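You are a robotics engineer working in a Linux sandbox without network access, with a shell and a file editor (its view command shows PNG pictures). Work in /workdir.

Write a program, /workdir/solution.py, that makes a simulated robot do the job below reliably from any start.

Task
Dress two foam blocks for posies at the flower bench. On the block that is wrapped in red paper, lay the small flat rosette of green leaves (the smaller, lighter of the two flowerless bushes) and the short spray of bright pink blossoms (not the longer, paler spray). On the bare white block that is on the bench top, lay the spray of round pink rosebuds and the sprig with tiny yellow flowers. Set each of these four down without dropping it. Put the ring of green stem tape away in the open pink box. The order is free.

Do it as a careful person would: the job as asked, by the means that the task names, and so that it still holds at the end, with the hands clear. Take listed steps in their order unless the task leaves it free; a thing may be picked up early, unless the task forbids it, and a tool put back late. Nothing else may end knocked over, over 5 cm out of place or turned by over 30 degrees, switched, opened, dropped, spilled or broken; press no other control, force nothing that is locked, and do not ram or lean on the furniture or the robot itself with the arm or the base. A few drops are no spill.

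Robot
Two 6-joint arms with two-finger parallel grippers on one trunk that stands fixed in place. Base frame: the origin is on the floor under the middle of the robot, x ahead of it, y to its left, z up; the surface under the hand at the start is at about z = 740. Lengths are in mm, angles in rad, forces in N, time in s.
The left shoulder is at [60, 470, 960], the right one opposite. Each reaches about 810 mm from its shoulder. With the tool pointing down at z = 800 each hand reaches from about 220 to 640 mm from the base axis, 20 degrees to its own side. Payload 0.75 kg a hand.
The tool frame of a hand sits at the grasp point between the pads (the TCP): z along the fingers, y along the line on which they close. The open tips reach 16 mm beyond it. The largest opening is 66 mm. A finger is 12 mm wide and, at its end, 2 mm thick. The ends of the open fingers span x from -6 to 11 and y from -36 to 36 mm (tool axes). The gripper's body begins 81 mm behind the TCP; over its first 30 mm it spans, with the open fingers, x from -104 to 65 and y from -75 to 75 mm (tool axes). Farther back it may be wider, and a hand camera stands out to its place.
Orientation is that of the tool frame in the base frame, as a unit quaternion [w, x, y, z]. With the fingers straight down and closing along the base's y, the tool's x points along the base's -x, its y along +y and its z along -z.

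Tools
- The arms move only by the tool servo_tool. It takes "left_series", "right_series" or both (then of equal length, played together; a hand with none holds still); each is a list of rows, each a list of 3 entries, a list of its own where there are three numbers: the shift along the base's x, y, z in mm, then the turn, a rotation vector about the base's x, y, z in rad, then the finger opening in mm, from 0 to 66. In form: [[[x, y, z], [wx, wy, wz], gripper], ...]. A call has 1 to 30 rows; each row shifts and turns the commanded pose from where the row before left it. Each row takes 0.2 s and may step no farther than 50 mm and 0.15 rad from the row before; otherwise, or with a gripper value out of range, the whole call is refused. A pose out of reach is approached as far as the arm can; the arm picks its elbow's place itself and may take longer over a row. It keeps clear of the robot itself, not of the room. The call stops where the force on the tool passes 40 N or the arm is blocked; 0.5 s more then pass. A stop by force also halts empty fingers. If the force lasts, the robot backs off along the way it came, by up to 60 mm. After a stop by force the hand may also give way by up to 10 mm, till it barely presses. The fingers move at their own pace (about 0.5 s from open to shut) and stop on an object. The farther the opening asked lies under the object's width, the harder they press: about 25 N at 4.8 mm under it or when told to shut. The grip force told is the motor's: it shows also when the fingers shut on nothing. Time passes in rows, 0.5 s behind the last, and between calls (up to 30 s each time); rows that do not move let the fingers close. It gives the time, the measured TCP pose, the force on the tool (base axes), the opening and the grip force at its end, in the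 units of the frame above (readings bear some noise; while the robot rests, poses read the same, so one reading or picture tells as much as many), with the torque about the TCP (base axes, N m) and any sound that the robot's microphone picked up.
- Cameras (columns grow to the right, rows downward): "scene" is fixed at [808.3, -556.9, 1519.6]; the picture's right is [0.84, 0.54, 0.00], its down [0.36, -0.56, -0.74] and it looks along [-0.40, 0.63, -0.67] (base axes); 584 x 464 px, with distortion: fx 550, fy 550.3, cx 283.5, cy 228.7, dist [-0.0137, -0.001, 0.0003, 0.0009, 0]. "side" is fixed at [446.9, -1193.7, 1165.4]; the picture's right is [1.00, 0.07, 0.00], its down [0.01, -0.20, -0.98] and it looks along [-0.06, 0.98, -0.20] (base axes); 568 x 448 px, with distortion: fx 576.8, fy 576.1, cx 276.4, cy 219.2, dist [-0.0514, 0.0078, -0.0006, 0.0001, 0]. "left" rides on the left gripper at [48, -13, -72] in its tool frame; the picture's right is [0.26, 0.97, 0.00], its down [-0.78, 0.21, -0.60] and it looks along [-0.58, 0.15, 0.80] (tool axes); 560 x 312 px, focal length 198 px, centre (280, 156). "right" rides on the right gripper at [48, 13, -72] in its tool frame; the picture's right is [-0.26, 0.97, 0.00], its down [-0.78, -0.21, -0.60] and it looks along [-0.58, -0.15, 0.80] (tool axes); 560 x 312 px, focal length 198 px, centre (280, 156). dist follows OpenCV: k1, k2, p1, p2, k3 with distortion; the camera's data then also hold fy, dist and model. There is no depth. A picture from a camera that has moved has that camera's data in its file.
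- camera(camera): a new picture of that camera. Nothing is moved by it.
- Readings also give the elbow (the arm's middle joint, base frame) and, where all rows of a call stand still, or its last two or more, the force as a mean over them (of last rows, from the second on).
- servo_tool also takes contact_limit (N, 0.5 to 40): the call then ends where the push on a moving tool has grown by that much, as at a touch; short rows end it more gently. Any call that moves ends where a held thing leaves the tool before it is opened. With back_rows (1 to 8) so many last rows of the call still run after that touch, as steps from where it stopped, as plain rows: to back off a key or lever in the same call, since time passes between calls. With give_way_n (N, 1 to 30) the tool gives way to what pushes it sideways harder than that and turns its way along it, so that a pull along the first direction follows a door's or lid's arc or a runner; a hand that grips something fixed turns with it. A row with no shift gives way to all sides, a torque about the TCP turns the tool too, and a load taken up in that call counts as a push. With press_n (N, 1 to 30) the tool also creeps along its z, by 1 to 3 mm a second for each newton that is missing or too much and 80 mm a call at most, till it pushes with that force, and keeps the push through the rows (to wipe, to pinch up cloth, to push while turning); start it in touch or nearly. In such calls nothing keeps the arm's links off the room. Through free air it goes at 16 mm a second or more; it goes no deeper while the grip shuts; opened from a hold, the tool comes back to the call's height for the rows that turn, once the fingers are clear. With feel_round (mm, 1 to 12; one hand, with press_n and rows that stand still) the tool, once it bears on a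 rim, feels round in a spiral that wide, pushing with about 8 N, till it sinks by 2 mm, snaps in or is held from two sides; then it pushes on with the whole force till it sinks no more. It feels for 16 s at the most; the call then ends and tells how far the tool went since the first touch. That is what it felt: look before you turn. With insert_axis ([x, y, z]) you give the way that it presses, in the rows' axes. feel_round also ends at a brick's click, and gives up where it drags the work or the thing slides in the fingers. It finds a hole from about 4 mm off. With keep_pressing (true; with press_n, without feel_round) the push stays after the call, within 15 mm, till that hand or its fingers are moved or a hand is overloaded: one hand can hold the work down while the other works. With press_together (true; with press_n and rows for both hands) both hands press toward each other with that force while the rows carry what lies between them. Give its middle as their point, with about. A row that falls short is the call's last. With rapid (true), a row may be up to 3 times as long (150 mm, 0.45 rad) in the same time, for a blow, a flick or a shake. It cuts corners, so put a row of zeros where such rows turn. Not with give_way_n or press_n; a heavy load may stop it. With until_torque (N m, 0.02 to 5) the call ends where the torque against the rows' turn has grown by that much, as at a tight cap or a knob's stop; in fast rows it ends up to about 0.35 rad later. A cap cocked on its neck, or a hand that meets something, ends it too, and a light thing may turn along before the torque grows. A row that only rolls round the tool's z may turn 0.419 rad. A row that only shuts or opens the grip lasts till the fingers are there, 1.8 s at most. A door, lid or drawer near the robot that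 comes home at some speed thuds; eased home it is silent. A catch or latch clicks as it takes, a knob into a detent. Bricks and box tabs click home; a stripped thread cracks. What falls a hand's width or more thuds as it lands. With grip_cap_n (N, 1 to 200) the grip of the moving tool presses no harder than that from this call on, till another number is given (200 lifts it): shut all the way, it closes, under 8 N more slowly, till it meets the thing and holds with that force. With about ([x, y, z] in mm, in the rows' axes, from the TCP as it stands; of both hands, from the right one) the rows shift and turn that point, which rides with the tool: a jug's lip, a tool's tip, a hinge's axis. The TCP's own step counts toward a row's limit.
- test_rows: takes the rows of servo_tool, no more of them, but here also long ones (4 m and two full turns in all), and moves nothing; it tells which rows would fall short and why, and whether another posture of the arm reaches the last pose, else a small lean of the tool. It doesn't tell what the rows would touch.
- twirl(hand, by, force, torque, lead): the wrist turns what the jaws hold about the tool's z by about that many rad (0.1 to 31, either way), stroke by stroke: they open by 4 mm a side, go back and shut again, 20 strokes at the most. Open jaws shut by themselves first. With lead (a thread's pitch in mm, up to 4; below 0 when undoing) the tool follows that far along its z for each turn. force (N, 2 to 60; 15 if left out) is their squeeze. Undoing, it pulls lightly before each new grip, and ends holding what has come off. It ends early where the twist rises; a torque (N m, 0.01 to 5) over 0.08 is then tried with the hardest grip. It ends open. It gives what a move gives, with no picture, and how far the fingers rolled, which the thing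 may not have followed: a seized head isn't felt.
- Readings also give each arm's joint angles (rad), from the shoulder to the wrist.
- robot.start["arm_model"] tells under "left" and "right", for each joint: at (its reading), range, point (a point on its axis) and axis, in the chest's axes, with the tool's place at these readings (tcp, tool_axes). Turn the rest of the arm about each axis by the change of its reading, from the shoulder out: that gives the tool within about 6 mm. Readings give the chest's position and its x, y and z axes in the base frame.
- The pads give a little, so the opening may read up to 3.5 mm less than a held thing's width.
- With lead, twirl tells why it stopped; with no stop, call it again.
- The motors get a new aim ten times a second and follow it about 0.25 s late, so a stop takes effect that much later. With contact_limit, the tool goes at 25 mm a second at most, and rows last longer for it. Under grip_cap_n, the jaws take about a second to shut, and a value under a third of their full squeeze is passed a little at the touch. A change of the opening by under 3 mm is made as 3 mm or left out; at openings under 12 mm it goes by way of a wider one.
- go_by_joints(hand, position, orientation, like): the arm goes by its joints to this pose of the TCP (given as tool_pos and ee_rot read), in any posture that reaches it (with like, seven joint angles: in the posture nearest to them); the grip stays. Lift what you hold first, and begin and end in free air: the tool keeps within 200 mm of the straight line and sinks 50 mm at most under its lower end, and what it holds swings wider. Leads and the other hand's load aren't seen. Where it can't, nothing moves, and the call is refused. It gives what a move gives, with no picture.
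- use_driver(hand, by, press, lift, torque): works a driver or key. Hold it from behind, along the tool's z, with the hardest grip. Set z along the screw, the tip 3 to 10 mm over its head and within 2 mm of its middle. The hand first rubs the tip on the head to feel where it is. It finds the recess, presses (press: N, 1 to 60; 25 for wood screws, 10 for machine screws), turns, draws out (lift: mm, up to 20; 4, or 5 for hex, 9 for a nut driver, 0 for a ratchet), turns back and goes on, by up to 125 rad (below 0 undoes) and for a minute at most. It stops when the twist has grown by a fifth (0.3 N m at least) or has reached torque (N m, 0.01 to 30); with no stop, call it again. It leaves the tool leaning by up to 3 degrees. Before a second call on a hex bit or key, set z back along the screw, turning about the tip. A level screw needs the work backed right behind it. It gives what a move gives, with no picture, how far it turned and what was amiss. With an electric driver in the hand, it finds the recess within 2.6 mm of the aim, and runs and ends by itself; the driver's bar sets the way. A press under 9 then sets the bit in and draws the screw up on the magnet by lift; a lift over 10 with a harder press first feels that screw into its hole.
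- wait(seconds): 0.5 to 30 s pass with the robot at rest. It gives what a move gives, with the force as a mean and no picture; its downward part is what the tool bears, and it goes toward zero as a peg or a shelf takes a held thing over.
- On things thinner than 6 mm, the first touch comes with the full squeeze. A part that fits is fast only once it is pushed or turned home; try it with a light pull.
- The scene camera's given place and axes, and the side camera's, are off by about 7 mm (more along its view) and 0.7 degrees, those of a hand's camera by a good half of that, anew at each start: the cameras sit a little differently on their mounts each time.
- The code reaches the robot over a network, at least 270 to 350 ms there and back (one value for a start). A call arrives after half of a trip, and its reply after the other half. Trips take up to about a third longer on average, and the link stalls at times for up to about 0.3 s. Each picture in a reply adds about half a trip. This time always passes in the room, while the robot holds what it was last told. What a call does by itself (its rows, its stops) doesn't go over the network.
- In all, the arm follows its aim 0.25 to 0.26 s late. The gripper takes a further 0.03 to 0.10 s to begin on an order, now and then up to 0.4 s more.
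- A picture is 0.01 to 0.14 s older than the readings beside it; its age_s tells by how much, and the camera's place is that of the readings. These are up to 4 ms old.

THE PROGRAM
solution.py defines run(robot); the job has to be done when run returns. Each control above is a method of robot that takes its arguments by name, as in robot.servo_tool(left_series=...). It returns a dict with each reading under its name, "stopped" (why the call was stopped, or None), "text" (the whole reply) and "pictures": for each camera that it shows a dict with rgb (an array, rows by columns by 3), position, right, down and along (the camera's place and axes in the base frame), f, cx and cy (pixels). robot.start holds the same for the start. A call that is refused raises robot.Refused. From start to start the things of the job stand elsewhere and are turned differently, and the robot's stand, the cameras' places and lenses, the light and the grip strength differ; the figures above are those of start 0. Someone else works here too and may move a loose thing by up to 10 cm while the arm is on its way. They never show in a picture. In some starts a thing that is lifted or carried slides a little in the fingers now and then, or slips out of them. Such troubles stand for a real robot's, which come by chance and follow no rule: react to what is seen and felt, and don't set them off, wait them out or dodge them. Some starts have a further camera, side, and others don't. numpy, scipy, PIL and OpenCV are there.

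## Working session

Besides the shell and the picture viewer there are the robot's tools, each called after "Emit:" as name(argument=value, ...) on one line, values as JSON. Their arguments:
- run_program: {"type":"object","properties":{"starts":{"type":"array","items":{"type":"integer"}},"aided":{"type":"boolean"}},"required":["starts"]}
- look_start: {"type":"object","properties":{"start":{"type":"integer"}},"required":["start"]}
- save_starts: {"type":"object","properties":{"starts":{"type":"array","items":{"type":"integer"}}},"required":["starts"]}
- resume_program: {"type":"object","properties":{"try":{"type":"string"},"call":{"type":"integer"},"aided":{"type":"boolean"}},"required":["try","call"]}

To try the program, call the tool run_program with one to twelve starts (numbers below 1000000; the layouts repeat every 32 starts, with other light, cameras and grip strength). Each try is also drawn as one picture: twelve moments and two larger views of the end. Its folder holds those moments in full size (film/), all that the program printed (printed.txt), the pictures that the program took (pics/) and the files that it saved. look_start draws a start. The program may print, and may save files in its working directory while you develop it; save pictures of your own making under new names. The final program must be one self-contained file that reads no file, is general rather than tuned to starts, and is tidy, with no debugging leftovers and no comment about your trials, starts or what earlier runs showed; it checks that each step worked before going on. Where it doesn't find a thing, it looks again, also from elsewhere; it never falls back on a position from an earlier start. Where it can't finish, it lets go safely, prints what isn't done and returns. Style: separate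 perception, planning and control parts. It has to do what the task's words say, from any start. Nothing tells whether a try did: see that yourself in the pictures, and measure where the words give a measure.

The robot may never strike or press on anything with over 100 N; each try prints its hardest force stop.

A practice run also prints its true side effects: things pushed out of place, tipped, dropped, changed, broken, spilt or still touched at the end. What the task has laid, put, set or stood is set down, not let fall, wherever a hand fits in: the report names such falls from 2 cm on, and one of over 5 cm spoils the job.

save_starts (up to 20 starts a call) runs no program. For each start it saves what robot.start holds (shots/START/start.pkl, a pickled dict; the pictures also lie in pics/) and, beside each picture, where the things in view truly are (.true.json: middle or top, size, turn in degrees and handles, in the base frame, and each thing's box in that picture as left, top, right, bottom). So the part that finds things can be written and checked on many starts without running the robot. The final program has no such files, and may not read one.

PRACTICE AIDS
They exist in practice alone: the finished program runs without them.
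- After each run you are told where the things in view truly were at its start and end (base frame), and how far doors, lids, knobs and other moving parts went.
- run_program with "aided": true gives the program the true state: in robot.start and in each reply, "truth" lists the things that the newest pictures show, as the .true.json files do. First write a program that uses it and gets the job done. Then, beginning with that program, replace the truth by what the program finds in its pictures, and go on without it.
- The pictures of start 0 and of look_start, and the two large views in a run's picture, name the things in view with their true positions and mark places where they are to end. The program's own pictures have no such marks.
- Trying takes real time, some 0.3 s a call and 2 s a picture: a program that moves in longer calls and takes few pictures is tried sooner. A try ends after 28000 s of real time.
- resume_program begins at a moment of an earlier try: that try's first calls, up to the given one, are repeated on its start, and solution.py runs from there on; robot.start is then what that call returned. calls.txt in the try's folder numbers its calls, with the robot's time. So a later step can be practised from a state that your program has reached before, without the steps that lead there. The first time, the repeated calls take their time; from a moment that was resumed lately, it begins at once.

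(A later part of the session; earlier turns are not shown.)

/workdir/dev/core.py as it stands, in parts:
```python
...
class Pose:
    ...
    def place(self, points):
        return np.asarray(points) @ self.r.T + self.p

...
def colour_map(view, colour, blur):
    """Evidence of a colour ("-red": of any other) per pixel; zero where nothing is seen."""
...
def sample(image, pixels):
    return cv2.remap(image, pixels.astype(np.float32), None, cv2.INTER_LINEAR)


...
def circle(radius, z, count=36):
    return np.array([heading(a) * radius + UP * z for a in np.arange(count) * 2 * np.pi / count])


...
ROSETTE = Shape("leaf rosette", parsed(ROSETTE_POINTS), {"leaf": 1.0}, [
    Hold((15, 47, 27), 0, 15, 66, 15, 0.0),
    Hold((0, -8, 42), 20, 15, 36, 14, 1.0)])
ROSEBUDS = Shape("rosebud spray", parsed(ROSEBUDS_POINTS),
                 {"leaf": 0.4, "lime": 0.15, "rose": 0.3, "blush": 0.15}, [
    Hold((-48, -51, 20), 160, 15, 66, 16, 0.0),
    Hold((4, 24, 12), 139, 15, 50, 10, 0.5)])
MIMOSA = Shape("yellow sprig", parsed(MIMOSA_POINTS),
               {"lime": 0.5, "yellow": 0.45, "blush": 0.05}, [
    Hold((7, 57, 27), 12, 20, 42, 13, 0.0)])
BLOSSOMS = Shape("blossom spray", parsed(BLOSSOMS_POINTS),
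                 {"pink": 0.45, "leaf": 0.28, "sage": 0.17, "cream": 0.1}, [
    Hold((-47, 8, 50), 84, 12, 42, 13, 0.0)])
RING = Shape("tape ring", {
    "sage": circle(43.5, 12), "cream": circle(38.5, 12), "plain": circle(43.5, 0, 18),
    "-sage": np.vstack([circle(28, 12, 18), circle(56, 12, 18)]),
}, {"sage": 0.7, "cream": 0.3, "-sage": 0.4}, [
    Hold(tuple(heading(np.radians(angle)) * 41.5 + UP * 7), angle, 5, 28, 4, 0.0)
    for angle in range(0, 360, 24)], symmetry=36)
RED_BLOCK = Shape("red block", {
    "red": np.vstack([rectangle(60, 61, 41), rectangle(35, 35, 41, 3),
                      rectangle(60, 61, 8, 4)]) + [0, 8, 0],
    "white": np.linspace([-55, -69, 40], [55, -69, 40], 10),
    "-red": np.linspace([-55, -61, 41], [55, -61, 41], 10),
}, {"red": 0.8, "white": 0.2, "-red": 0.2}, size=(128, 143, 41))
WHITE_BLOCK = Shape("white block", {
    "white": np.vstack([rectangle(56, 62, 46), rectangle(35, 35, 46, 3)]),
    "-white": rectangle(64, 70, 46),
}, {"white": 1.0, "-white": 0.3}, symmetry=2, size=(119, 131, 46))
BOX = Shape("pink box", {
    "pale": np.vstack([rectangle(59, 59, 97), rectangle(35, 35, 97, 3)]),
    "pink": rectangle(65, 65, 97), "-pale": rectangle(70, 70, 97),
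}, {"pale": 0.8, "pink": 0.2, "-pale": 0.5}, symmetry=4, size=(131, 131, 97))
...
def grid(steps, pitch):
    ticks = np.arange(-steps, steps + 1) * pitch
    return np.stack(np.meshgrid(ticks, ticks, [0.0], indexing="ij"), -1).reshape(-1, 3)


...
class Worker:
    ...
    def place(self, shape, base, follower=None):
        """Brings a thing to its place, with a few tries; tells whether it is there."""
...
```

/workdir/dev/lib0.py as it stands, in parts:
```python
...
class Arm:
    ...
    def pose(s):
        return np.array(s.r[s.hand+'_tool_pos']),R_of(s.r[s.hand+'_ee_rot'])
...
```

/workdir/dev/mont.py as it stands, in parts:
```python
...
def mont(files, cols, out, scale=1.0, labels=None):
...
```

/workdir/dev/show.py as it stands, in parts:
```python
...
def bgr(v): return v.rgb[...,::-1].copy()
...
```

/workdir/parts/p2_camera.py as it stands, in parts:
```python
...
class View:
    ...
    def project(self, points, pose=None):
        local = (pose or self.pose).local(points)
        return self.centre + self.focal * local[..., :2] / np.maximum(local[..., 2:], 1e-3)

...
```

```bash
cd /workdir && cat parts/p5_plan.py parts/p6_arm.py
```

```text
# ======================================================================================
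# Planning: free space, viewpoints, grasps and the layout on a block
# ======================================================================================

class Heights:
    """How high the robot's stand and the given things reach over each spot of the bench."""

    CELL, CORNER = 3.0, np.array([-100.0, -800.0])

    def __init__(self, poses):
        self.map = np.full((400, 560), BENCH_Z, np.float32)
        self.map[:self._cells([STAND_FRONT, 0.0])[0]] = STAND_TOP
        for shape, pose in poses.items():
            layer = np.zeros_like(self.map)
            if shape.size:
                x, y, z = shape.size
                corners = self._cells(pose.place(rectangle(x / 2 + 4, y / 2 + 4, z, 1)))
                cv2.fillConvexPoly(layer, corners[:, ::-1].copy(), float(pose.p[2] + z))
                if shape is BOX:
                    corners = self._cells(pose.place(rectangle(x / 2 - 8, y / 2 - 8, z, 1)))
                    cv2.fillConvexPoly(layer, corners[:, ::-1].copy(), BOX_FLOOR)
            else:
                points = pose.place(shape.points)
                np.maximum.at(layer, tuple(self._cells(points).T), points[:, 2] + 2)
                layer = cv2.dilate(layer, cv2.getStructuringElement(cv2.MORPH_ELLIPSE, (5, 5)))
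            self.map = np.maximum(self.map, layer)

    def _cells(self, points):
        cells = np.rint((np.asarray(points)[..., :2] - self.CORNER) / self.CELL)
        return np.clip(cells, 0, np.array(self.map.shape) - 1).astype(np.int32)

    def at(self, points):
        cells = self._cells(points)
        return self.map[cells[..., 0], cells[..., 1]]

    def clearance(self, points):
        return (points[..., 2] - self.at(points)).min(-1)


def finger_size(back):
    """Half a finger's width, and its thickness, so far behind its tip."""
    return 5.5 + 0.27 * back, np.minimum(2 + 0.4 * back, 24)


def finger_points(opening):
    return np.array([[a * finger_size(back)[0], b * (opening / 2 + c * finger_size(back)[1]),
                      TIP - back] for back in (0, 8, 16, 26, 38, 52, 66)
                     for a in (-1, 0, 1) for b in (-1, 1) for c in (0, 1)])


def tool_orientations():
    """Downward orientations of the tool, and how far (degrees) each leans."""
    leans = [(x, y) for x in range(-42, 43, 6) for y in range(-42, 43, 6) if np.hypot(x, y) < 44]
    axes = [tool_axes(yaw, np.radians(np.hypot(x, y)), np.arctan2(y, x))
            for x, y in leans for yaw in np.radians(np.arange(0, 360, 8))]
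    axes = np.array(axes)
    return axes, np.degrees(np.arccos(np.clip(-axes[:, 2, 2], -1, 1)))


ORIENTATIONS, LEANS = tool_orientations()
Grasp = namedtuple("Grasp", "cost hold tool")


def strain(arm, *tools):
    """The cost of working near the arm's limits; infinite where it can't get there."""
    slack = min(arm.slack(tool) for tool in tools)
    return np.inf if slack < 0.04 else 2 * max(0.0, 1 - slack / 0.25) ** 2


def backed(tool, distance):
    return tool.shifted(-distance * tool.r[:, 2])


def viewpoint(arm, point, yaw, distance):
    """A pose of the tool, about `yaw`, whose camera has the point clear of the fingers."""
    camera, bearing = arm.calibration.camera_in_tool(), arm.kinematics.bearing(point)
    for off in np.radians([0, -25, 25, -50, 50, -90, 90, 180]):
        for lean in np.radians(np.arange(0, 60, 5)):
            axes = tool_axes(yaw + off, lean, bearing)
            ray = axes @ camera.r @ unit([0, -0.36, 1])
            tool = Pose(point - ray * distance - axes @ camera.p, axes)
            tool.p[2] = max(tool.p[2], LOOK_HEIGHT)
            if arm.slack(tool) > 0.1 and tool.p[0] > STAND_FRONT + 40:
                return tool
    return None


def rate_hold(hold, points, pose, heights):
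    """Costs and tool poses of all the ways in which the hand can take one hold."""
    across = pose.r @ heading(np.radians(hold.across))
    off = np.degrees(np.arccos(np.clip(np.abs(ORIENTATIONS[:, :, 1] @ across), 0, 1)))
    chosen = off <= hold.leeway
    axes, off, leans = ORIENTATIONS[chosen], off[chosen], LEANS[chosen]
    places = pose.place(hold.spot) + axes[:, :, 2] * (hold.depth - TIP)
    fingers = places[:, None] + finger_points(hold.opening) @ axes.transpose(0, 2, 1)
    short = np.maximum(3 - heights.clearance(fingers), 0)
    places = places - axes[:, :, 2] * (short / -axes[:, 2, 2])[:, None]
    body = heights.clearance(places[:, None] + BODY_POINTS @ axes.transpose(0, 2, 1))
    x, y, z = np.moveaxis((points - places[:, None]) @ axes, -1, 0)
    half_width, thickness = finger_size(TIP - z)
    beside = np.minimum(TIP - z, half_width - np.abs(x))
    outward = np.abs(y) - hold.opening / 2
    struck = np.clip(np.minimum(beside, np.minimum(outward, thickness - outward)) + 4, 0, 6).sum(1)
    snagged = ((beside > 0) & (outward < 0) & (TIP - z > hold.depth + 18)).sum(1)
    slant = np.degrees(np.arcsin(axes[:, 2, 1]))
    costs = (hold.drawback + (off / hold.leeway) ** 2 + (slant / 12) ** 2 + (leans / 30) ** 2
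             + struck / 8 + snagged / 6 + (short / 6) ** 2)
    costs[(body < 12) | (short > hold.depth + 2)] = np.inf
    return costs, places, axes


def plan_grasps(arm, shape, pose, heights, holds, count=24):
    """Clearly different ways to take a thing, the best first."""
    options = []
    for hold in holds:
        costs, places, axes = rate_hold(hold, pose.place(shape.points), pose, heights)
        for k in np.argsort(costs)[:600]:
            tool = Pose(places[k], axes[k])
            cost = costs[k] + strain(arm, tool)
            if cost < np.inf:
                options.append(Grasp(cost, hold, tool))
    best = []
    for grasp in sorted(options, key=lambda option: option.cost):
        if len(best) == count:
            break
        if (all(other.hold != grasp.hold or np.trace(other.tool.r.T @ grasp.tool.r) < 2.94
                for other in best)
                and strain(arm, backed(grasp.tool, HOVER), grasp.tool.shifted(UP * 90)) < np.inf):
            best.append(grasp)
    return best


Placing = namedtuple("Placing", "cost tool")


def grid(steps, pitch):
    ticks = np.arange(-steps, steps + 1) * pitch
    return np.stack(np.meshgrid(ticks, ticks, [0.0], indexing="ij"), -1).reshape(-1, 3)


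class Layout:
    """The poses in which a thing can be laid on a block or in the box, with their costs."""

    TURNS = np.radians(np.arange(0, 360, 12))

    def __init__(self, shape, attitude, base, base_pose, heights, follower=None):
        self.shape, self.heights = shape, heights
        self.spots = grid(9, 5.0)
        self.turns = [yawed(turn) @ attitude for turn in self.TURNS]
        self.lift = shape.points[:, 2].min() - (shape.points @ attitude[2]).min()
        if base is BOX:
            self.frame = Pose([*base_pose.p[:2], BOX_FLOOR], yawed(base_pose.yaw))
            costs = np.tile((self.spots ** 2).sum(1) / 10 ** 2, (len(self.turns), 1))
        else:
            self.frame = Pose([*base_pose.p[:2], BENCH_Z + base.size[2]], yawed(base_pose.yaw))
            costs = np.array([self._risk(shape, turn, base) for turn in self.turns])
        if follower:
            costs += self._crowding(follower, base)
        for k, turn in enumerate(self.turns):
            points = self.frame.place(self._points(shape, turn) + self.spots[:, None])
            costs[k] += self._pile_cost(-heights.clearance(points))
        self.costs = costs

    @staticmethod
    def _pile_cost(rise):
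        return (np.maximum(rise, 0) / 11) ** 2

    @staticmethod
    def _points(shape, turn):
        points = shape.points @ turn.T
        return points + UP * (shape.points[:, 2].min() - points[:, 2].min())

    def _risk(self, shape, turn, block):
        """Grows as a plant comes near the block's edge, or near tipping over it."""
        half = np.array(block.size[:2]) / 2
        points = self._points(shape, turn)
        middle, feet = points.mean(0), points[points[:, 2] < 24]
        ways = np.array([heading(way) for way in self.TURNS[::2]])
        levers = (feet - middle) @ ways.T - 1.2 * feet[:, 2:]
        borne = (np.abs(feet[:, :2] + self.spots[:, None, :2]) < half - 5).all(-1)
        steadiness = np.where(borne[..., None], levers, -60).max(1).min(1)
        insets = [(half - np.abs(self.spots[:, :2] + centre[:2])).min(1)
                  for centre in (middle, np.zeros(3))]
        return np.exp(-steadiness / 9) + sum(np.exp((28 - inset) / 8) for inset in insets)

    def _crowding(self, follower, block):
        """The least cost of the plant that comes next, for each pose of this one."""
        hold = follower.holds[0]
        hand = Pose(hold.spot + UP * (TIP - hold.depth), tool_axes(np.radians(hold.across + 90)))
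        outline = np.vstack([follower.points, hand.place(finger_points(hold.opening))])
        origin = np.array([500.0, 0.0, BENCH_Z])
        first = Heights({self.shape: Pose(origin + UP * self.lift, self.turns[0])})
        shifts = grid(44, Heights.CELL)[:, None] + origin
        piles = np.array([self._pile_cost(-first.clearance(outline @ yawed(turn).T + shifts))
                          for turn in self.TURNS])
        risks = [self._risk(follower, yawed(turn), block) for turn in self.TURNS]
        costs = np.full((len(self.TURNS), len(self.spots)), np.inf)
        for k, turn in enumerate(self.TURNS):
            apart = (self.spots - self.spots[:, None]) @ yawed(turn) / Heights.CELL
            cells = (np.rint(apart[..., :2]).astype(int) + 44) @ [89, 1]
            for other, risk in enumerate(risks):
                costs[k] = np.minimum(costs[k], (piles[other - k][cells] + risk).min(1))
        return costs

    def best(self, arm, held, opening, limit=np.inf, near=None):
        """The best pose of the tool to set down a thing that it has at `held` in its frame."""
        best = Placing(limit, None)
        hand = np.vstack([finger_points(opening), BODY_POINTS + [0, 0, 6]])
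        for index in np.argsort(self.costs, None)[:2500]:
            k, spot = np.unravel_index(index, self.costs.shape)
            if self.costs[k, spot] >= best.cost:
                break
            pose = self.frame @ Pose(self.spots[spot] + UP * self.lift, self.turns[k])
            tool = pose @ held.inverse()
            rise = max(0.0, -self.heights.clearance(pose.place(self.shape.points)))
            more = max(0.0, -self.heights.clearance(tool.place(hand)) - rise)
            tool = tool.shifted(UP * (rise + more))
            cost = self.costs[k, spot] + (more / 6) ** 2
            if near is not None:
                cost += np.linalg.norm(turn_between(near.r, tool.r))
            if cost < best.cost:
                cost += strain(arm, tool)
            if cost < best.cost and strain(arm, backed(tool, 50), tool.shifted(UP * 70)) < np.inf:
                best = Placing(cost, tool)
        return best


def lies_on(shape, pose, base, base_pose):
    """Whether a thing lies well on a block, or in the box."""
    half = np.array(base.size[:2]) / 2
    centres = base_pose.local(pose.place([shape.middle, UP * shape.middle[2]]))
    inset = (half - np.abs(centres[:, :2])).min()
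    if base is BOX:
        return inset > 25 and centres[0, 2] < 45
    lowest = base_pose.local(pose.place(shape.points))[:, 2].min() - base.size[2]
    return inset > 16 and -24 < lowest < 30


def resting_attitude(pose):
    """A thing is laid in its usual way, unless it lies on another side."""
    return np.eye(3) if pose.r[2, 2] > 0.7 else pose.r


def choose_grasp(arm, grasps, pose, layout):
    """The grasp that is best for both taking the thing and setting it down."""
    best, least = None, np.inf
    for grasp in grasps:
        held = grasp.tool.inverse() @ pose
        placing = layout.best(arm, held, grasp.hold.opening, least - grasp.cost)
        if placing.tool is not None:
            best, least = grasp, grasp.cost + placing.cost
    return best


# ======================================================================================
# Control: moving one arm
# ======================================================================================

class Arm:
    """Moves one arm to true poses, making up for its zero errors, sag and friction."""

    def __init__(self, robot, hand):
        self.robot, self.hand = robot, hand
        self.kinematics = Kinematics(robot.start, hand)
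        self.calibration = Calibration(self.kinematics, robot.start, hand)
        self.reply = robot.start
        self.aim = self.kinematics.home
        self.opening = WIDE_OPEN

    def reading(self, name):
        return np.array(self.reply[f"{self.hand}_{name}"], float)

    @property
    def joints(self):
        return self.reading("joint angles")[Kinematics.JOINTS]

    @property
    def gap(self):
        return float(self.reading("finger_gap"))

    @property
    def tool(self):
        return self.calibration.tool(self.joints)

    @property
    def holding(self):
        return self.opening == 0 and self.gap > 0.7

    def slack(self, tool):
        return self.kinematics.slack(self.calibration.joints_for(tool))

    def follow(self, path, rest=1, **options):
        """Sends the aim along poses (as the motors read them); False if the robot stopped."""
        rows = []
        for pose in path:
            shift, turn = pose.p - self.aim.p, turn_between(self.aim.r, pose.r)
            count = int(max(np.linalg.norm(shift) / 49, np.linalg.norm(turn) / 0.145)) + 1
            rows += [[(shift / count).tolist(), (turn / count).tolist(), self.opening]] * count
            self.aim = pose
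        rows += [[[0, 0, 0], [0, 0, 0], self.opening]] * rest
        for first in range(0, len(rows), 30):
            series = {f"{self.hand}_series": rows[first:first + 30]}
            self.reply = self.robot.servo_tool(**series, **options)
            if self.reply["stopped"]:
                self.aim = self.kinematics.forward(self.joints)
                return False
        return True

    def shift(self, shift, turn=(0.0, 0.0, 0.0), step=25.0, **options):
        shift, turn = np.asarray(shift, float), np.asarray(turn, float)
        count = int(max(np.linalg.norm(shift) / step, np.linalg.norm(turn) / 0.1)) + 1
        parts = np.arange(1, count + 1) / count
        return self.follow([Pose(self.aim.p + shift * part, rotation(turn * part) @ self.aim.r)
                            for part in parts], **options)

    def toward(self, target, **options):
        """Moves straight by what is missing between the true pose and the target."""
        tool = self.tool
        return self.shift(target.p - tool.p, turn_between(tool.r, target.r), **options)

    def settle(self, target, within=2.0, tries=3, step=8.0):
        """Closes in on a target; tells how far off the tool stays."""
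        for _ in range(tries):
            if not self.toward(target, step=step):
                break
            if np.linalg.norm(target.p - self.tool.p) < within:
                break
        return np.linalg.norm(target.p - self.tool.p)

    def _arc(self, target, heights, load):
        """Closely spaced aims from here to the target: by the joints, and over all things."""
        begin, goal = self.joints, self.calibration.joints_for(target)
        lag = self.aim.p - self.kinematics.forward(begin).p
        parts = np.linspace(0, 1, 241)
        joints = [begin + (goal - begin) * part for part in parts]
        outline = np.vstack([BODY_POINTS, finger_points(self.opening)[:36], load])
        clear = heights.clearance(np.array([self.calibration.tool(q).place(outline)
                                            for q in joints]))
        lifts = uniform_filter1d(maximum_filter1d(np.maximum(HEADROOM - clear, 0), 81), 41)
        poses = [self.kinematics.forward(q).shifted(UP * lift + lag * (1 - part))
                 for q, part, lift in zip(joints, parts, lifts)]
        rise = [poses[0].shifted(-UP * rest) for rest in np.arange(lifts[0], 0, -4.0)]
        fall = [poses[-1].shifted(-UP * drop) for drop in np.arange(0, lifts[-1], 4.0)]
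        return rise + poses + fall + [self.kinematics.forward(goal)]

    def swing(self, target, heights, load=np.zeros((0, 3)), step=35.0):
        """Travels to a pose with the hand and its load (points in the tool's frame) kept clear."""
        for _ in range(3):
            arc = self._arc(target, heights, load)
            path, last = [], self.aim
            for pose in arc:
                if (pose is arc[-1] or np.linalg.norm(pose.p - last.p) > step
                        or np.linalg.norm(turn_between(last.r, pose.r)) > step / 310):
                    path.append(pose)
                    last = pose
            if self.follow(path):
                return True
            if len(load) and not self.holding:
                return False
            step *= 0.6
        return False

    def grip(self, opening, **options):
        self.opening = opening
        return self.follow([], rest=2, **options)

    def squeeze(self, force):
        self.grip(0, grip_cap_n=force)
        self.follow([], rest=3)

    def look(self):
        picture = self.robot.camera(camera=self.hand)["pictures"][self.hand]
        view = View(picture, self.joints, self.gap)
        self.calibration.locate(view)
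        return view
```

```bash
cd /workdir && cat parts/p7_job.py dev/spy.py dev/mk.sh dev/show.py dev/mont.py solution.py
```

```text
# ======================================================================================
# The job
# ======================================================================================

# Poses from which each hand looks over its side of the bench: place, yaw, lean and its direction.
SURVEYS = {
    "left": [((400, 260, 980), -150, 20, -30), ((380, 150, 960), -60, 0, 0),
             ((330, 290, 1000), 0, 0, 0), ((380, 380, 960), 70, 20, -100),
             ((420, 330, 950), 110, 25, 30), ((560, 230, 960), -20, 10, -20)],
    "right": [((330, -130, 970), 50, 0, 0), ((300, -200, 950), 0, 0, 0),
              ((370, -130, 960), -70, 25, 60), ((330, -270, 980), 90, 15, -90),
              ((430, -190, 950), 170, 25, 20)],
}
AREAS = {"left": ((180, -130), (790, 730)), "right": ((180, -480), (560, 200))}
PARKING = {"left": (330, 430, 1020), "right": (330, -430, 1020)}
PLANT_GRIP, RING_GRIP = 9, 20


class Trouble(Exception):
    """A step that did not work out."""


class Worker:
    """One arm with its camera; `poses` holds where the things were last seen."""

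    def __init__(self, robot, hand, poses):
        self.arm, self.poses = Arm(robot, hand), poses
        self.held = None

    def heights(self, without=None):
        return Heights({shape: pose for shape, pose in self.poses.items() if shape is not without})

    def travel(self, target):
        if self.held is None:
            self.arm.swing(target, self.heights())
            return
        shape, in_hand = self.held
        self.arm.swing(target, self.heights(shape), in_hand.place(shape.points))
        self.check_hold()

    def check_hold(self):
        shape, in_hand = self.held
        self.poses[shape] = self.arm.tool @ in_hand
        if not self.arm.holding:
            raise Trouble(f"the {shape.name} slipped from the fingers")

    def park(self):
        self.travel(Pose(PARKING[self.arm.hand], tool_axes(0.0)))

    # Looking

    def survey(self, turn=0.0):
        views = []
        for place, yaw, lean, toward in SURVEYS[self.arm.hand]:
            target = Pose(place, tool_axes(*np.radians([yaw + turn, lean, toward])))
            if self.arm.slack(target) > 0:
                self.travel(target)
                views.append(self.arm.look())
        return views

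    def get_bearings(self, shapes):
        """Calibrates the arm and notes where the things are."""
        views = self.survey()
        for turn in (25, -25):
            if self.arm.calibration.start_from(views):
                break
            views += self.survey(turn)
        for shape in shapes:
            fit = find(shape, views, AREAS[self.arm.hand])
            if fit.likeness > PLAUSIBLE:
                self.poses[shape] = fit.pose

    def look_round(self, point, distance, turn=0.0):
        views = []
        for side in (-55, 55):
            yaw = self.arm.kinematics.bearing(point) + np.radians(side + turn)
            target = viewpoint(self.arm, point, yaw, distance)
            if target is not None:
                self.travel(target)
                views.append(self.arm.look())
        return views

    def uncovered(self, shape, views):
        """Views for finding a block: the plants that lie about don't count against it."""
        covers = [pose.place(other.points) for other, pose in self.poses.items() if other.holds]
        if shape.holds or not covers:
            return views
        return [view.without(np.vstack(covers)) for view in views]

    def identify(self, shape, views, area):
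        if not views:
            return None
        views = self.uncovered(shape, views)
        fit = find(shape, views, area, self.poses.get(shape))
        if shape.holds and fit.likeness < CERTAIN:
            tumbled = find_tumbled(shape, views, area)
            if tumbled.score > fit.score + 0.08 * len(views):
                fit = tumbled
        return fit if fit.likeness > PLAUSIBLE and fit.seen > 0.5 else None

    def examine(self, shape):
        """Finds a thing afresh, by a search if need be; returns close views of it."""
        for turn in (0, 30, -30, 60, -60):
            if shape in self.poses:
                middle = self.poses[shape].place(shape.middle)
                views = self.look_round(middle, 270 if shape.size else 235, turn)
                fit = self.identify(shape, views, around(middle, 140))
                if fit:
                    self.poses[shape] = fit.pose
                    if np.linalg.norm(fit.pose.place(shape.middle) - middle) < 45:
                        return views
                    continue
                del self.poses[shape]
            fit = self.identify(shape, self.survey(turn), AREAS[self.arm.hand])
            if fit:
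                self.poses[shape] = fit.pose
        raise Trouble(f"the {shape.name} can't be found")

    # Handling

    def layout(self, shape, attitude, base, follower):
        return Layout(shape, attitude, base, self.poses[base], self.heights(shape), follower)

    def take(self, shape, base, follower):
        """Picks a thing up in a way that suits its place; returns the hold and its attitude."""
        arm = self.arm
        views = self.examine(shape)
        pose = self.poses[shape]
        attitude = resting_attitude(pose)
        grasps = plan_grasps(arm, shape, pose, self.heights(shape), shape.holds)
        grasp = choose_grasp(arm, grasps, pose, self.layout(shape, attitude, base, follower))
        if grasp is None:
            raise Trouble(f"the {shape.name} is out of reach")
        on_thing = pose.inverse() @ grasp.tool
        self.travel(backed(grasp.tool, HOVER))
        for distance in (42, 36):
            views.append(arm.look())
            if has_moved(shape, views[-1], pose):
                raise Trouble(f"the {shape.name} has moved")
            pose = self.poses[shape] = refine(shape, views, pose, shape.spread)[0]
            if distance < 40:
                arm.opening = grasp.hold.opening
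            arm.toward(backed(pose @ on_thing, distance), step=15)
        if not arm.toward(backed(pose @ on_thing, 14), step=11) or arm.settle(pose @ on_thing) > 9:
            raise Trouble(f"the fingers can't get round the {shape.name}")
        arm.squeeze(RING_GRIP if shape is RING else PLANT_GRIP)
        if not arm.holding:
            raise Trouble(f"the fingers missed the {shape.name}")
        self.held = shape, arm.tool.inverse() @ pose
        arm.shift(UP * 40, step=10)
        self.check_hold()
        return grasp.hold, attitude

    def lay(self, base, follower, hold, attitude):
        """Sets the held thing down on a block, or in the box, and lets go."""
        arm, (shape, in_hand) = self.arm, self.held
        placing = None
        for confirmed in range(5):
            layout = self.layout(shape, attitude, base, follower)
            placing = layout.best(arm, in_hand, hold.opening)
            if placing.tool is None:
                raise Trouble(f"the {base.name} is out of reach")
            rim = self.heights(shape).at(placing.tool.p + grid(12, 5.0)).max()
            self.travel(placing.tool.shifted(UP * max(70, rim + 40 - layout.frame.p[2])))
            views = self.uncovered(base, [arm.look()])
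            if not has_moved(base, views[0], self.poses[base]):
                break
            self.examine(base)
        else:
            raise Trouble(f"the {base.name} can't be made out")
        arm.toward(placing.tool.shifted(UP * 45), step=20)
        for height, step in ((18, 12), (1, 8)):
            self.check_hold()
            arm.settle(placing.tool.shifted(UP * height), within=3, tries=2, step=step)
        self.check_hold()
        self.let_go(hold.opening)

    def let_go(self, opening):
        arm = self.arm
        self.held = None
        arm.grip(opening)
        arm.shift(-45 * arm.tool.r[:, 2], step=10, rest=0)
        arm.shift(UP * 50)
        arm.opening = WIDE_OPEN

    def is_placed(self, shape, base):
        views = self.examine(shape)
        covered = self.uncovered(base, views)
        if any(has_moved(base, view, self.poses[base]) for view in covered):
            self.examine(base)
        return lies_on(shape, self.poses[shape], base, self.poses[base])

    def place(self, shape, base, follower=None):
        """Brings a thing to its place, with a few tries; tells whether it is there."""
        for _ in range(6):
            try:
                if base not in self.poses:
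                    self.examine(base)
                self.lay(base, follower, *self.take(shape, base, follower))
                if self.is_placed(shape, base):
                    return True
            except Trouble as trouble:
                print(f"Trying again: {trouble}.")
                self.let_go(WIDE_OPEN)
        return False


def run(robot):
    poses = {}
    right, left = Worker(robot, "right", poses), Worker(robot, "left", poses)
    right.get_bearings([BOX, RING, RED_BLOCK])
    done = {RING: right.place(RING, BOX)}
    right.park()
    left.get_bearings([RED_BLOCK, WHITE_BLOCK, BLOSSOMS, ROSETTE, MIMOSA, ROSEBUDS])
    for first, second, block in ((BLOSSOMS, ROSETTE, RED_BLOCK), (MIMOSA, ROSEBUDS, WHITE_BLOCK)):
        done[first] = left.place(first, block, second)
        done[second] = left.place(second, block)
    left.park()
    for shape in done:
        if not done[shape]:
            print(f"Not done: the {shape.name} is not in its place.")
"""Practice wrapper: logs steps, truth and views while core.run works."""
import sys,os,pickle,time,functools; sys.path.insert(0,'/workdir/dev')
import core
from core import *
NAME={BLOSSOMS:'bright blossom spray',MIMOSA:'mimosa sprig',ROSETTE:'light leafy bush',ROSEBUDS:'rosebud spray',RED_BLOCK:'wrapped foam block',WHITE_BLOCK:'foam block',BOX:'gift box',RING:'green stem tape'}
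SHORT={v:k.name.split()[0] for k,v in NAME.items()}
LOG=[];T={};N=[0,0.0];EV=[]
def log(*a):LOG.append(f'{N[0]:3d} t{N[1]:.0f} '+' '.join(str(x) for x in a))
def f0(v):return ','.join(f'{x:.0f}' for x in v)
def tv(t):return np.array([*t['centre'],t['yaw'],t['tilt']],float)
class Spy:
    def __init__(s,r):s.r=r;s.start=r.start;s.Refused=r.Refused;s.held=None;s.note(r.start)
    def note(s,r):
        N[1]=r.get('t',N[1])
        for t in r.get('truth',[]):
            n=t['name']
            if n in SHORT:
                v=tv(t);o=T.get(n)
                if o is not None and n!=s.held and (np.abs(v-o)[:3].max()>2.5 or abs((v[3]-o[3]+180)%360-180)>3 and n!='green stem tape'):log('  ~',SHORT[n],f0(o),'->',f0(v))
                T[n]=v
    def servo_tool(s,**k):
        r=s.r.servo_tool(**k);N[0]+=1;s.note(r)
        if r['stopped']:log('  STOP',r['stopped'][:90])
        if 'thud' in r['text']:log('  THUD')
        return r
    def camera(s,**k):
        r=s.r.camera(**k);N[0]+=1;s.note(r);return r
def wrap(cls,name,after=None,before=None):
    f=getattr(cls,name)
    @functools.wraps(f)
    def g(*a,**k):
        if before:before(*a,**k)
        try:r=f(*a,**k)
        except Trouble as e:log('!',name,e);raise
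        if after:after(r,*a,**k)
        return r
    setattr(cls,name,g)
def run(robot,job=None):
    spy=Spy(robot)
    def ident(r,w,sh,views,area):
        EV.append(('identify',N[0],sh.name,[strip(v) for v in views],r,dict(T)))
        log('identify',sh.name,len(views),None if r is None else f'L{r.likeness:.2f} seen{r.seen:.1f} at {f0(r.pose.p)} y{np.degrees(r.pose.yaw):.0f} t{np.degrees(np.arccos(r.pose.r[2,2])):.0f}','true',f0(T.get(NAME[sh],[])))
    def strip(v):
        v=copy(v);v.maps={};return v
    wrap(Worker,'identify',ident)
    def mv(r,sh,v,p):
        EV.append(('moved',N[0],sh.name,[strip(v)],p,dict(T)));f=sighting(sh,[v],p,SLID)
        log(' moved?',sh.name,r,f'L{f.likeness:.2f} seen{f.seen:.2f} d{sh.distance(p,f.pose):.0f}')
    wrap(core,'has_moved',mv)
    wrap(Calibration,'start_from',lambda r,c,v:log('calibrated',r,f'{c.doubt:.2f}',c.errors[6:9].round(1),c.errors[12].round(1)))
    wrap(core,'choose_grasp',lambda g,arm,G,pose,lay:log('grasp',None if g is None else f'hold{lay.shape.holds.index(g.hold) if g.hold in lay.shape.holds else -1} c{g.cost:.1f} lean{np.degrees(np.arccos(-g.tool.r[2,2])):.0f} slack{arm.slack(g.tool):.2f} side{g.tool.local(pose.place(lay.shape.middle))[0]:.0f}'))
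    wrap(Arm,'settle',lambda r,a,t,**k:log(' settle',f0(a.tool.p-t.p),'z',f'{a.tool.p[2]:.0f}','F',f0(a.reading('wrist_force'))))
    wrap(Arm,'squeeze',lambda r,a,f:log(' squeeze',f'gap{a.gap:.1f}'))
    ref={}
    def hold(r,w):
        sh,ih=w.held;n=NAME[sh];spy.held=n
        if n in T:
            loc=w.arm.tool.local(T[n][:3]);ref.setdefault(n,(loc,T[n][4]));d=loc-ref[n][0]
            if np.abs(d).max()>6 or abs(T[n][4]-ref[n][1])>8:log(' in hand',f0(d),f't{T[n][4]-ref[n][1]:.0f} gap{w.arm.gap:.1f}')
    wrap(Worker,'check_hold',hold)
    def letgo(w,o):log('let go',f'gap{w.arm.gap:.1f}',f0(T.get(spy.held,[])));spy.held=None;ref.clear()
    wrap(Worker,'let_go',None,letgo)
    def placed(r,w,sh,base):
        s=''
        if NAME[sh] in T and NAME[base] in T:
            a,b=T[NAME[sh]],T[NAME[base]];s='true '+f0(yawed(-np.radians(b[3]))@(a[:3]-b[:3]))+f' t{a[4]:.0f}'
        log('PLACED',sh.name,r,'est',f0(w.poses[base].local(w.poses[sh].p)),s)
    wrap(Worker,'is_placed',placed)
    for n in('take','lay','examine'):wrap(Worker,n)
    try:(job or core.run)(spy)
    finally:
        open('log.txt','w').write('\n'.join(LOG)+'\n');pickle.dump(EV,open('ev.pkl','wb'))
cd /workdir; cat parts/p*.py > dev/core.py
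import sys,pickle; sys.path.insert(0,'/workdir/dev')
from core import *
from mont import mont
def L(s): return pickle.load(open(f'/workdir/runs/008_start{s}/prep.pkl','rb'))
def bgr(v): return v.rgb[...,::-1].copy()
PL=['bright blossom spray','mimosa sprig','light leafy bush','rosebud spray']
import sys, cv2, numpy as np
def mont(files, cols, out, scale=1.0, labels=None):
    ims=[]
    for i,f in enumerate(files):
        im=cv2.imread(f) if isinstance(f,str) else f
        if im is None: im=np.zeros((100,100,3),np.uint8)
        if scale!=1: im=cv2.resize(im,None,fx=scale,fy=scale,interpolation=cv2.INTER_CUBIC if scale>1 else cv2.INTER_AREA)
        im=im.copy()
        if labels: cv2.putText(im,str(labels[i]),(4,16),0,0.5,(0,255,255),1)
        ims.append(im)
    H=max(i.shape[0] for i in ims);W=max(i.shape[1] for i in ims)
    rows=(len(ims)+cols-1)//cols
    M=np.zeros((rows*H,cols*W,3),np.uint8)
    for k,im in enumerate(ims):
        r,c=divmod(k,cols);M[r*H:r*H+im.shape[0],c*W:c*W+im.shape[1]]=im
    cv2.imwrite(out,M)
import sys; sys.path.insert(0,'/workdir/dev')
from spy import run
```

```bash
cd /workdir && head -120 runs/011_start1/log.txt; cat runs/011_start1/printed.txt | head; ls runs/011_start1 runs/011_start1/film; ls shots | head -40
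```

```text
 10 t21 calibrated True 0.17 [ 3.3  0.3 -2.9] -1.7
 14 t37 identify tape ring 2 L0.82 seen2.0 at 267,-148,738 y9 t0 true 282,-152,746,166,0
 14 t37 grasp hold2 c0.3 lean0 slack0.62 side2
 16 t42  moved? tape ring False L0.89 seen1.00 d1
 18 t44  moved? tape ring False L0.84 seen0.82 d2
 21 t50  settle 1,-0,1 z 759 F 2,4,5
 23 t53  squeeze gap7.1
 24 t55   ~ tape 282,-153,746,166,0 -> 277,-160,769,167,2
 25 t60  in hand -21,-8,-2 t-1 gap7.1
 26 t60  moved? pink box False L0.79 seen0.53 d3
 27 t63  in hand -23,-7,0 t-1 gap7.1
 28 t65  settle 1,-2,1 z 819 F 2,0,7
 28 t65  in hand -22,-6,1 t-1 gap7.1
 29 t67  settle -1,1,0 z 802 F 2,2,5
 29 t67  in hand -23,-6,1 t-2 gap7.1
 29 t67 let go gap7.1 338,-300,789,42,0
 30 t68   ~ tape 338,-300,789,42,0 -> 336,-300,750,39,0
 31 t70   ~ tape 336,-300,750,39,0 -> 335,-303,750,37,0
 36 t79 identify tape ring 2 None true 335,-303,750,37,0
 46 t101 identify tape ring 5 None true 335,-303,750,37,0
 56 t126 identify tape ring 5 None true 335,-303,750,37,0
 66 t152 identify tape ring 5 None true 335,-303,750,37,0
 74 t171 identify tape ring 4 None true 335,-303,750,37,0
 84 t197 identify tape ring 5 None true 335,-303,750,37,0
 84 t197 ! examine the tape ring can't be found
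 84 t197 ! is_placed the tape ring can't be found
 84 t197 let go gap65.9 
 97 t226 identify tape ring 5 None true 335,-303,750,37,0
107 t250 identify tape ring 5 None true 335,-303,750,37,0
117 t276 identify tape ring 5 None true 335,-303,750,37,0
125 t295 identify tape ring 4 None true 335,-303,750,37,0
135 t321 identify tape ring 5 None true 335,-303,750,37,0
135 t321 ! examine the tape ring can't be found
135 t321 ! take the tape ring can't be found
135 t321 let go gap65.9 
148 t350 identify tape ring 5 None true 335,-303,750,37,0
158 t374 identify tape ring 5 None true 335,-303,750,37,0
168 t401 identify tape ring 5 None true 335,-303,750,37,0
176 t419 identify tape ring 4 None true 335,-303,750,37,0
186 t445 identify tape ring 5 None true 335,-303,750,37,0
186 t445 ! examine the tape ring can't be found
186 t445 ! take the tape ring can't be found
186 t445 let go gap65.9 
199 t474 identify tape ring 5 None true 335,-303,750,37,0
209 t499 identify tape ring 5 None true 335,-303,750,37,0
219 t526 identify tape ring 5 None true 335,-303,750,37,0
227 t545 identify tape ring 4 None true 335,-303,750,37,0
237 t571 identify tape ring 5 None true 335,-303,750,37,0
237 t571 ! examine the tape ring can't be found
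237 t571 ! take the tape ring can't be found
237 t571 let go gap65.9 
250 t600 identify tape ring 5 None true 335,-303,750,37,0
260 t624 identify tape ring 5 None true 335,-303,750,37,0
270 t651 identify tape ring 5 None true 335,-303,750,37,0
278 t670 identify tape ring 4 None true 335,-303,750,37,0
288 t697 identify tape ring 5 None true 335,-303,750,37,0
288 t697 ! examine the tape ring can't be found
288 t697 ! take the tape ring can't be found
288 t697 let go gap65.9 
301 t726 identify tape ring 5 None true 335,-303,750,37,0
311 t751 identify tape ring 5 None true 335,-303,750,37,0
321 t779 identify tape ring 5 None true 335,-303,750,37,0
329 t798 identify tape ring 4 None true 335,-303,750,37,0
339 t824 identify tape ring 5 None true 335,-303,750,37,0
339 t824 ! examine the tape ring can't be found
339 t824 ! take the tape ring can't be found
339 t824 let go gap65.9 
355 t862 calibrated True 0.21 [ 0.2  0.3 -7.6] -5.9
359 t879 identify blossom spray 2 L0.86 seen2.0 at 734,270,737 y0 t2 true 735,269,766,-90,9
359 t879 grasp hold0 c0.8 lean24 slack0.18 side14
362 t895  moved? blossom spray False L0.83 seen0.90 d1
364 t897  moved? blossom spray False L0.85 seen1.00 d1
367 t902  settle -1,1,-1 z 788 F -25,8,4
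368 t905   ~ blossom 735,269,766,-90,9 -> 736,265,766,-100,9
369 t906  squeeze gap12.9
370 t909   ~ blossom 736,265,766,-100,9 -> 730,266,776,-101,10
372 t919  moved? red block False L0.70 seen0.21 d8
375 t924  settle -1,0,1 z 852 F -3,7,2
376 t925  settle -1,-0,1 z 835 F -2,2,4
376 t925 let go gap8.8 341,70,814,-61,12
377 t927   ~ blossom 341,70,814,-61,12 -> 340,66,812,-61,12
378 t929   ~ blossom 340,66,812,-61,12 -> 340,70,807,-61,9
383 t938 identify blossom spray 2 L0.86 seen2.0 at 344,71,776 y30 t3 true 340,70,807,-61,9
383 t938  moved? red block False L0.87 seen0.48 d1
383 t938  moved? red block False L0.89 seen0.63 d1
383 t938 PLACED blossom spray True est -15,15,37 true -11,19,46 t9
387 t948 identify leaf rosette 2 L0.88 seen2.0 at 286,262,735 y1 t4 true 287,261,766,-178,2
387 t948 grasp hold0 c0.0 lean0 slack0.34 side-41
389 t954  moved? leaf rosette False L0.90 seen0.93 d1
391 t956  moved? leaf rosette False L0.91 seen0.87 d2
396 t964  settle -0,1,-1 z 764 F -3,4,5
398 t968  squeeze gap46.1
399 t970   ~ leaf 286,260,766,-176,2 -> 282,263,797,-176,2
401 t973  moved? red block True L0.71 seen0.30 d8
405 t981 identify red block 2 L0.87 seen1.0 at 356,87,739 y103 t0 true 356,85,761,103,0
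407 t986  moved? red block False L0.67 seen0.31 d2
409 t989  settle 2,1,-1 z 825 F 4,-1,5
410 t991  settle 1,-1,-0 z 808 F 3,-2,6
410 t991 let go gap46.1 385,109,814,-169,7
411 t993   ~ leaf 385,109,814,-169,7 -> 385,108,807,-169,2
417 t1004 identify leaf rosette 2 L0.89 seen2.0 at 387,110,773 y9 t3 true 385,108,807,-169,2
417 t1004  moved? red block True L0.48 seen0.29 d9
421 t1014 identify red block 2 L0.66 seen0.6 at 356,88,739 y103 t0 true 356,85,761,103,0
421 t1014 PLACED leaf rosette True est 14,-35,34 true 16,-33,46 t2
425 t1024 identify yellow sprig 2 L0.92 seen2.0 at 591,67,737 y-0 t3 true 590,68,759,-91,33
425 t1024 grasp hold0 c1.1 lean22 slack0.18 side-43
427 t1034  moved? yellow sprig False L0.95 seen0.93 d2
429 t1036  moved? yellow sprig False L0.93 seen0.72 d1
432 t1041  settle 0,-0,1 z 767 F -23,14,4
434 t1047  squeeze gap12.9
435 t1049   ~ yellow 589,67,760,-92,34 -> 584,71,773,-89,32
437 t1056  moved? white block False L0.96 seen0.57 d3
440 t1061  settle -1,1,-3 z 830 F -6,2,3
441 t1063  settle -0,0,0 z 816 F -10,3,3
441 t1063 let go gap9.2 466,239,811,-105,33
442 t1065   ~ yellow 466,239,811,-105,33 -> 467,234,801,-105,23
448 t1076 identify yellow sprig 2 L0.87 seen2.0 at 466,236,779 y-16 t8 true 466,234,801,-105,22
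448 t1076  moved? white block False L0.89 seen0.49 d3
448 t1076  moved? white block False L0.95 seen0.68 d3
448 t1076 PLACED yellow sprig True est 20,-32,39 true 16,-31,38 t22
Trying again: the tape ring can't be found.
Trying again: the tape ring can't be found.
Trying again: the tape ring can't be found.
Trying again: the tape ring can't be found.
Trying again: the tape ring can't be found.
Trying again: the tape ring can't be found.
Not done: the tape ring is not in its place.
runs/011_start1:
calls.txt
ev.pkl
film
film.png
log.txt
pics
printed.txt
solution.py

runs/011_start1/film:
00_0s.png
01_48s.png
02_86s.png
03_122s.png
04_182s.png
05_259s.png
06_359s.png
07_508s.png
08_708s.png
09_829s.png
10_970s.png
11_1133s.png
0
1
10
11
12
13
14
15
16
17
18
19
2
20
21
22
23
24
25
26
27
28
29
3
30
31
4
5
6
7
8
9
```

View /workdir/start0/pics/000_scene.png

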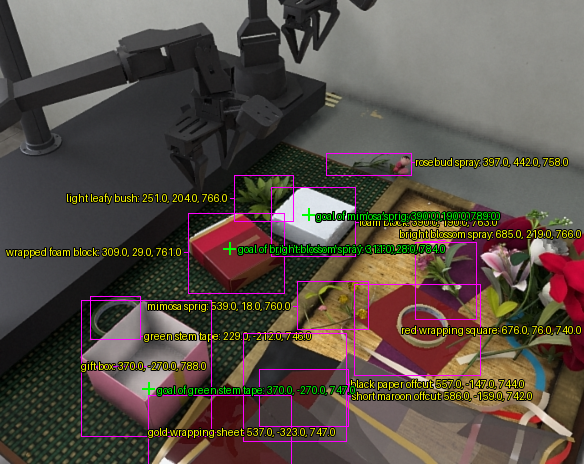

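```bash
cd /workdir && cat > dev/ev.py <<'E'
import sys,pickle; sys.path.insert(0,'/workdir/dev')
from show import *
def load(run): return pickle.load(open(f'/workdir/runs/{run}/ev.pkl','rb'))
SH={s.name:s for s in (ROSETTE,ROSEBUDS,MIMOSA,BLOSSOMS,RING,RED_BLOCK,WHITE_BLOCK,BOX)}
def draw(v,sh=None,pose=None,col=(0,255,255)):
    im=bgr(v)
    if pose is not None:
        for p in v.project(pose.place(sh.points)):
            if np.abs(p).max()<2000:cv2.circle(im,(int(round(p[0])),int(round(p[1]))),0,col,-1)
    return im
E
python3 - <<'E'
import sys; sys.path.insert(0,'/workdir/dev')
from ev import *
E=load('011_start1')
ims=[]
for e in E[:6]:
    print(e[0],e[1],e[2],len(e[3]))
for k in (3,4):
    ims+=[bgr(v) for v in E[k][3]]
ims+=[bgr(v) for v in E[5][3][:3]]
mont(ims,2,'view/m0.png')
E
```

```text
identify 14 tape ring 2
moved 16 tape ring 1
moved 18 tape ring 1
moved 26 pink box 1
identify 36 tape ring 2
identify 46 tape ring 5
```

View /workdir/view/m0.png

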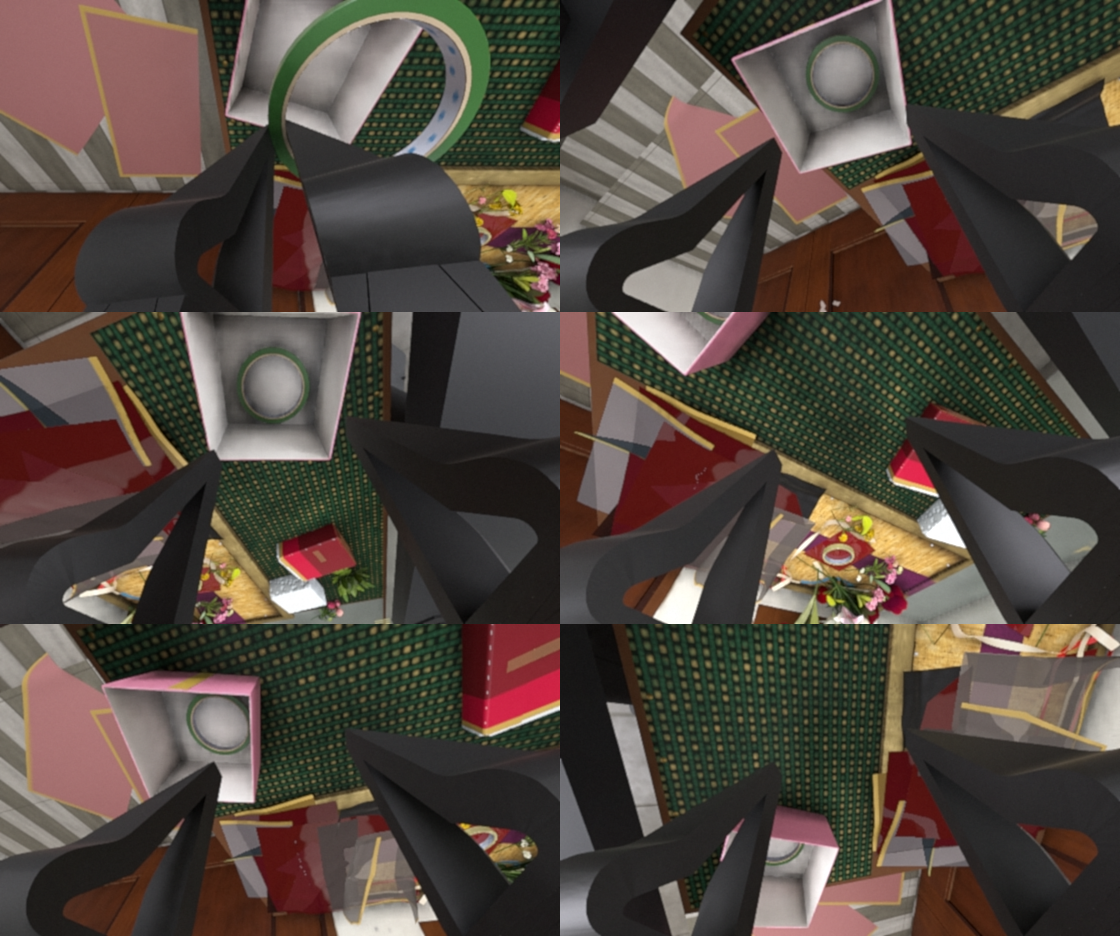

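```bash
cd /workdir && python3 - <<'E'
import sys; sys.path.insert(0,'/workdir/dev')
from ev import *
E=load('011_start1')
for k,p in ((0,(267,-148,738)),(4,(321,-297,744))):
  for v in E[k][3]:
    colour_map(v,'sage',0.7);hsv=v.maps['hsv']
    g=((hsv[...,0]>78)&(hsv[...,0]<135)&(hsv[...,1]>0.2)).astype(np.float32)
    best=max(((sample(g,v.project(circle(44,12)+np.array(p)+d)[None]).sum(),tuple(d)) for d in grid(12,1.5)))
    for r in (38.5,41,43.5,45,47):
        px=v.project(circle(r,12)+np.array(p)+best[1])
        h=sample(hsv,px[None])[0]
        print(k,best[1],r,np.percentile(h,[15,50,85],axis=0).T.round(2).tolist())
E
grep -h -A12 '"green stem tape"' shots/1/pics/*scene*.true.json shots/1/*scene*.true.json 2>/dev/null| tr -d ' \n' | head -c 600
```

```text
0 (np.float64(3.0), np.float64(1.5), np.float64(0.0)) 38.5 [[42.89, 66.06, 93.86], [0.17, 0.22, 0.3], [0.2, 0.43, 0.51]]
0 (np.float64(3.0), np.float64(1.5), np.float64(0.0)) 41 [[41.58, 90.74, 111.29], [0.19, 0.28, 0.33], [0.4, 0.43, 0.61]]
0 (np.float64(3.0), np.float64(1.5), np.float64(0.0)) 43.5 [[91.45, 110.1, 118.95], [0.28, 0.3, 0.35], [0.29, 0.4, 0.47]]
0 (np.float64(3.0), np.float64(1.5), np.float64(0.0)) 45 [[106.18, 112.43, 126.18], [0.3, 0.33, 0.38], [0.2, 0.36, 0.46]]
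0 (np.float64(3.0), np.float64(1.5), np.float64(0.0)) 47 [[96.99, 113.5, 132.67], [0.29, 0.33, 0.4], [0.16, 0.22, 0.46]]
0 (np.float64(1.5), np.float64(1.5), np.float64(0.0)) 38.5 [[39.53, 48.67, 73.46], [0.16, 0.21, 0.24], [0.33, 0.45, 0.51]]
0 (np.float64(1.5), np.float64(1.5), np.float64(0.0)) 41 [[59.43, 91.69, 105.66], [0.21, 0.33, 0.38], [0.36, 0.4, 0.52]]
0 (np.float64(1.5), np.float64(1.5), np.float64(0.0)) 43.5 [[105.05, 108.91, 113.69], [0.32, 0.37, 0.4], [0.32, 0.37, 0.41]]
0 (np.float64(1.5), np.float64(1.5), np.float64(0.0)) 45 [[105.26, 112.36, 115.1], [0.33, 0.36, 0.39], [0.25, 0.33, 0.42]]
0 (np.float64(1.5), np.float64(1.5), np.float64(0.0)) 47 [[97.15, 113.54, 122.21], [0.32, 0.36, 0.43], [0.14, 0.21, 0.35]]
4 (np.float64(1.5), np.float64(4.5), np.float64(0.0)) 38.5 [[43.91, 48.0, 58.09], [0.14, 0.16, 0.19], [0.33, 0.39, 0.43]]
4 (np.float64(1.5), np.float64(4.5), np.float64(0.0)) 41 [[79.07, 90.64, 104.67], [0.23, 0.25, 0.29], [0.26, 0.33, 0.37]]
4 (np.float64(1.5), np.float64(4.5), np.float64(0.0)) 43.5 [[102.55, 107.48, 110.25], [0.22, 0.25, 0.28], [0.25, 0.31, 0.34]]
4 (np.float64(1.5), np.float64(4.5), np.float64(0.0)) 45 [[94.47, 103.53, 106.65], [0.14, 0.17, 0.23], [0.24, 0.3, 0.34]]
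4 (np.float64(1.5), np.float64(4.5), np.float64(0.0)) 47 [[40.21, 74.78, 84.59], [0.05, 0.08, 0.13], [0.2, 0.3, 0.38]]
4 (np.float64(1.5), np.float64(1.5), np.float64(0.0)) 38.5 [[45.84, 50.51, 55.21], [0.14, 0.17, 0.19], [0.33, 0.41, 0.46]]
4 (np.float64(1.5), np.float64(1.5), np.float64(0.0)) 41 [[82.44, 90.37, 101.24], [0.27, 0.29, 0.32], [0.27, 0.31, 0.36]]
4 (np.float64(1.5), np.float64(1.5), np.float64(0.0)) 43.5 [[102.77, 106.96, 110.13], [0.27, 0.3, 0.33], [0.24, 0.3, 0.35]]
4 (np.float64(1.5), np.float64(1.5), np.float64(0.0)) 45 [[98.99, 102.88, 108.17], [0.17, 0.2, 0.26], [0.23, 0.3, 0.33]]
4 (np.float64(1.5), np.float64(1.5), np.float64(0.0)) 47 [[52.09, 78.48, 99.38], [0.05, 0.08, 0.14], [0.22, 0.3, 0.38]]
{"time_s":0.0,"things":[{"name":"lightleafybush","centre":[287.0,261.0,766.0],"size":[113.0,130.0,53.0],"yaw":-178.0,"tilt":2,"foot_top_z":[736.0,795.0],"box":[284,169,340,219]},{"name":"wrappedfoamblock","centre":[356.0,84.0,761.0],"size":[129.0,144.0,41.0],"yaw":103.0,"tilt":0,"foot_top_z":[740.0,781.0],"box":[230,210,319,291]},{"name":"rosebudspray","centre":[407.0,479.0,756.0],"size":[155.0,118.0,100.0],"yaw":11.0,"tilt":26,"foot_top_z":[681.0,831.0],"box":[372,157,450,186]},{"name":"foamblock","centre":[445.0,262.0,763.0],"size":[120.0,133.0,46.0],"yaw":9.0,"tilt":0,"foot_top_z":[740.0,78
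```

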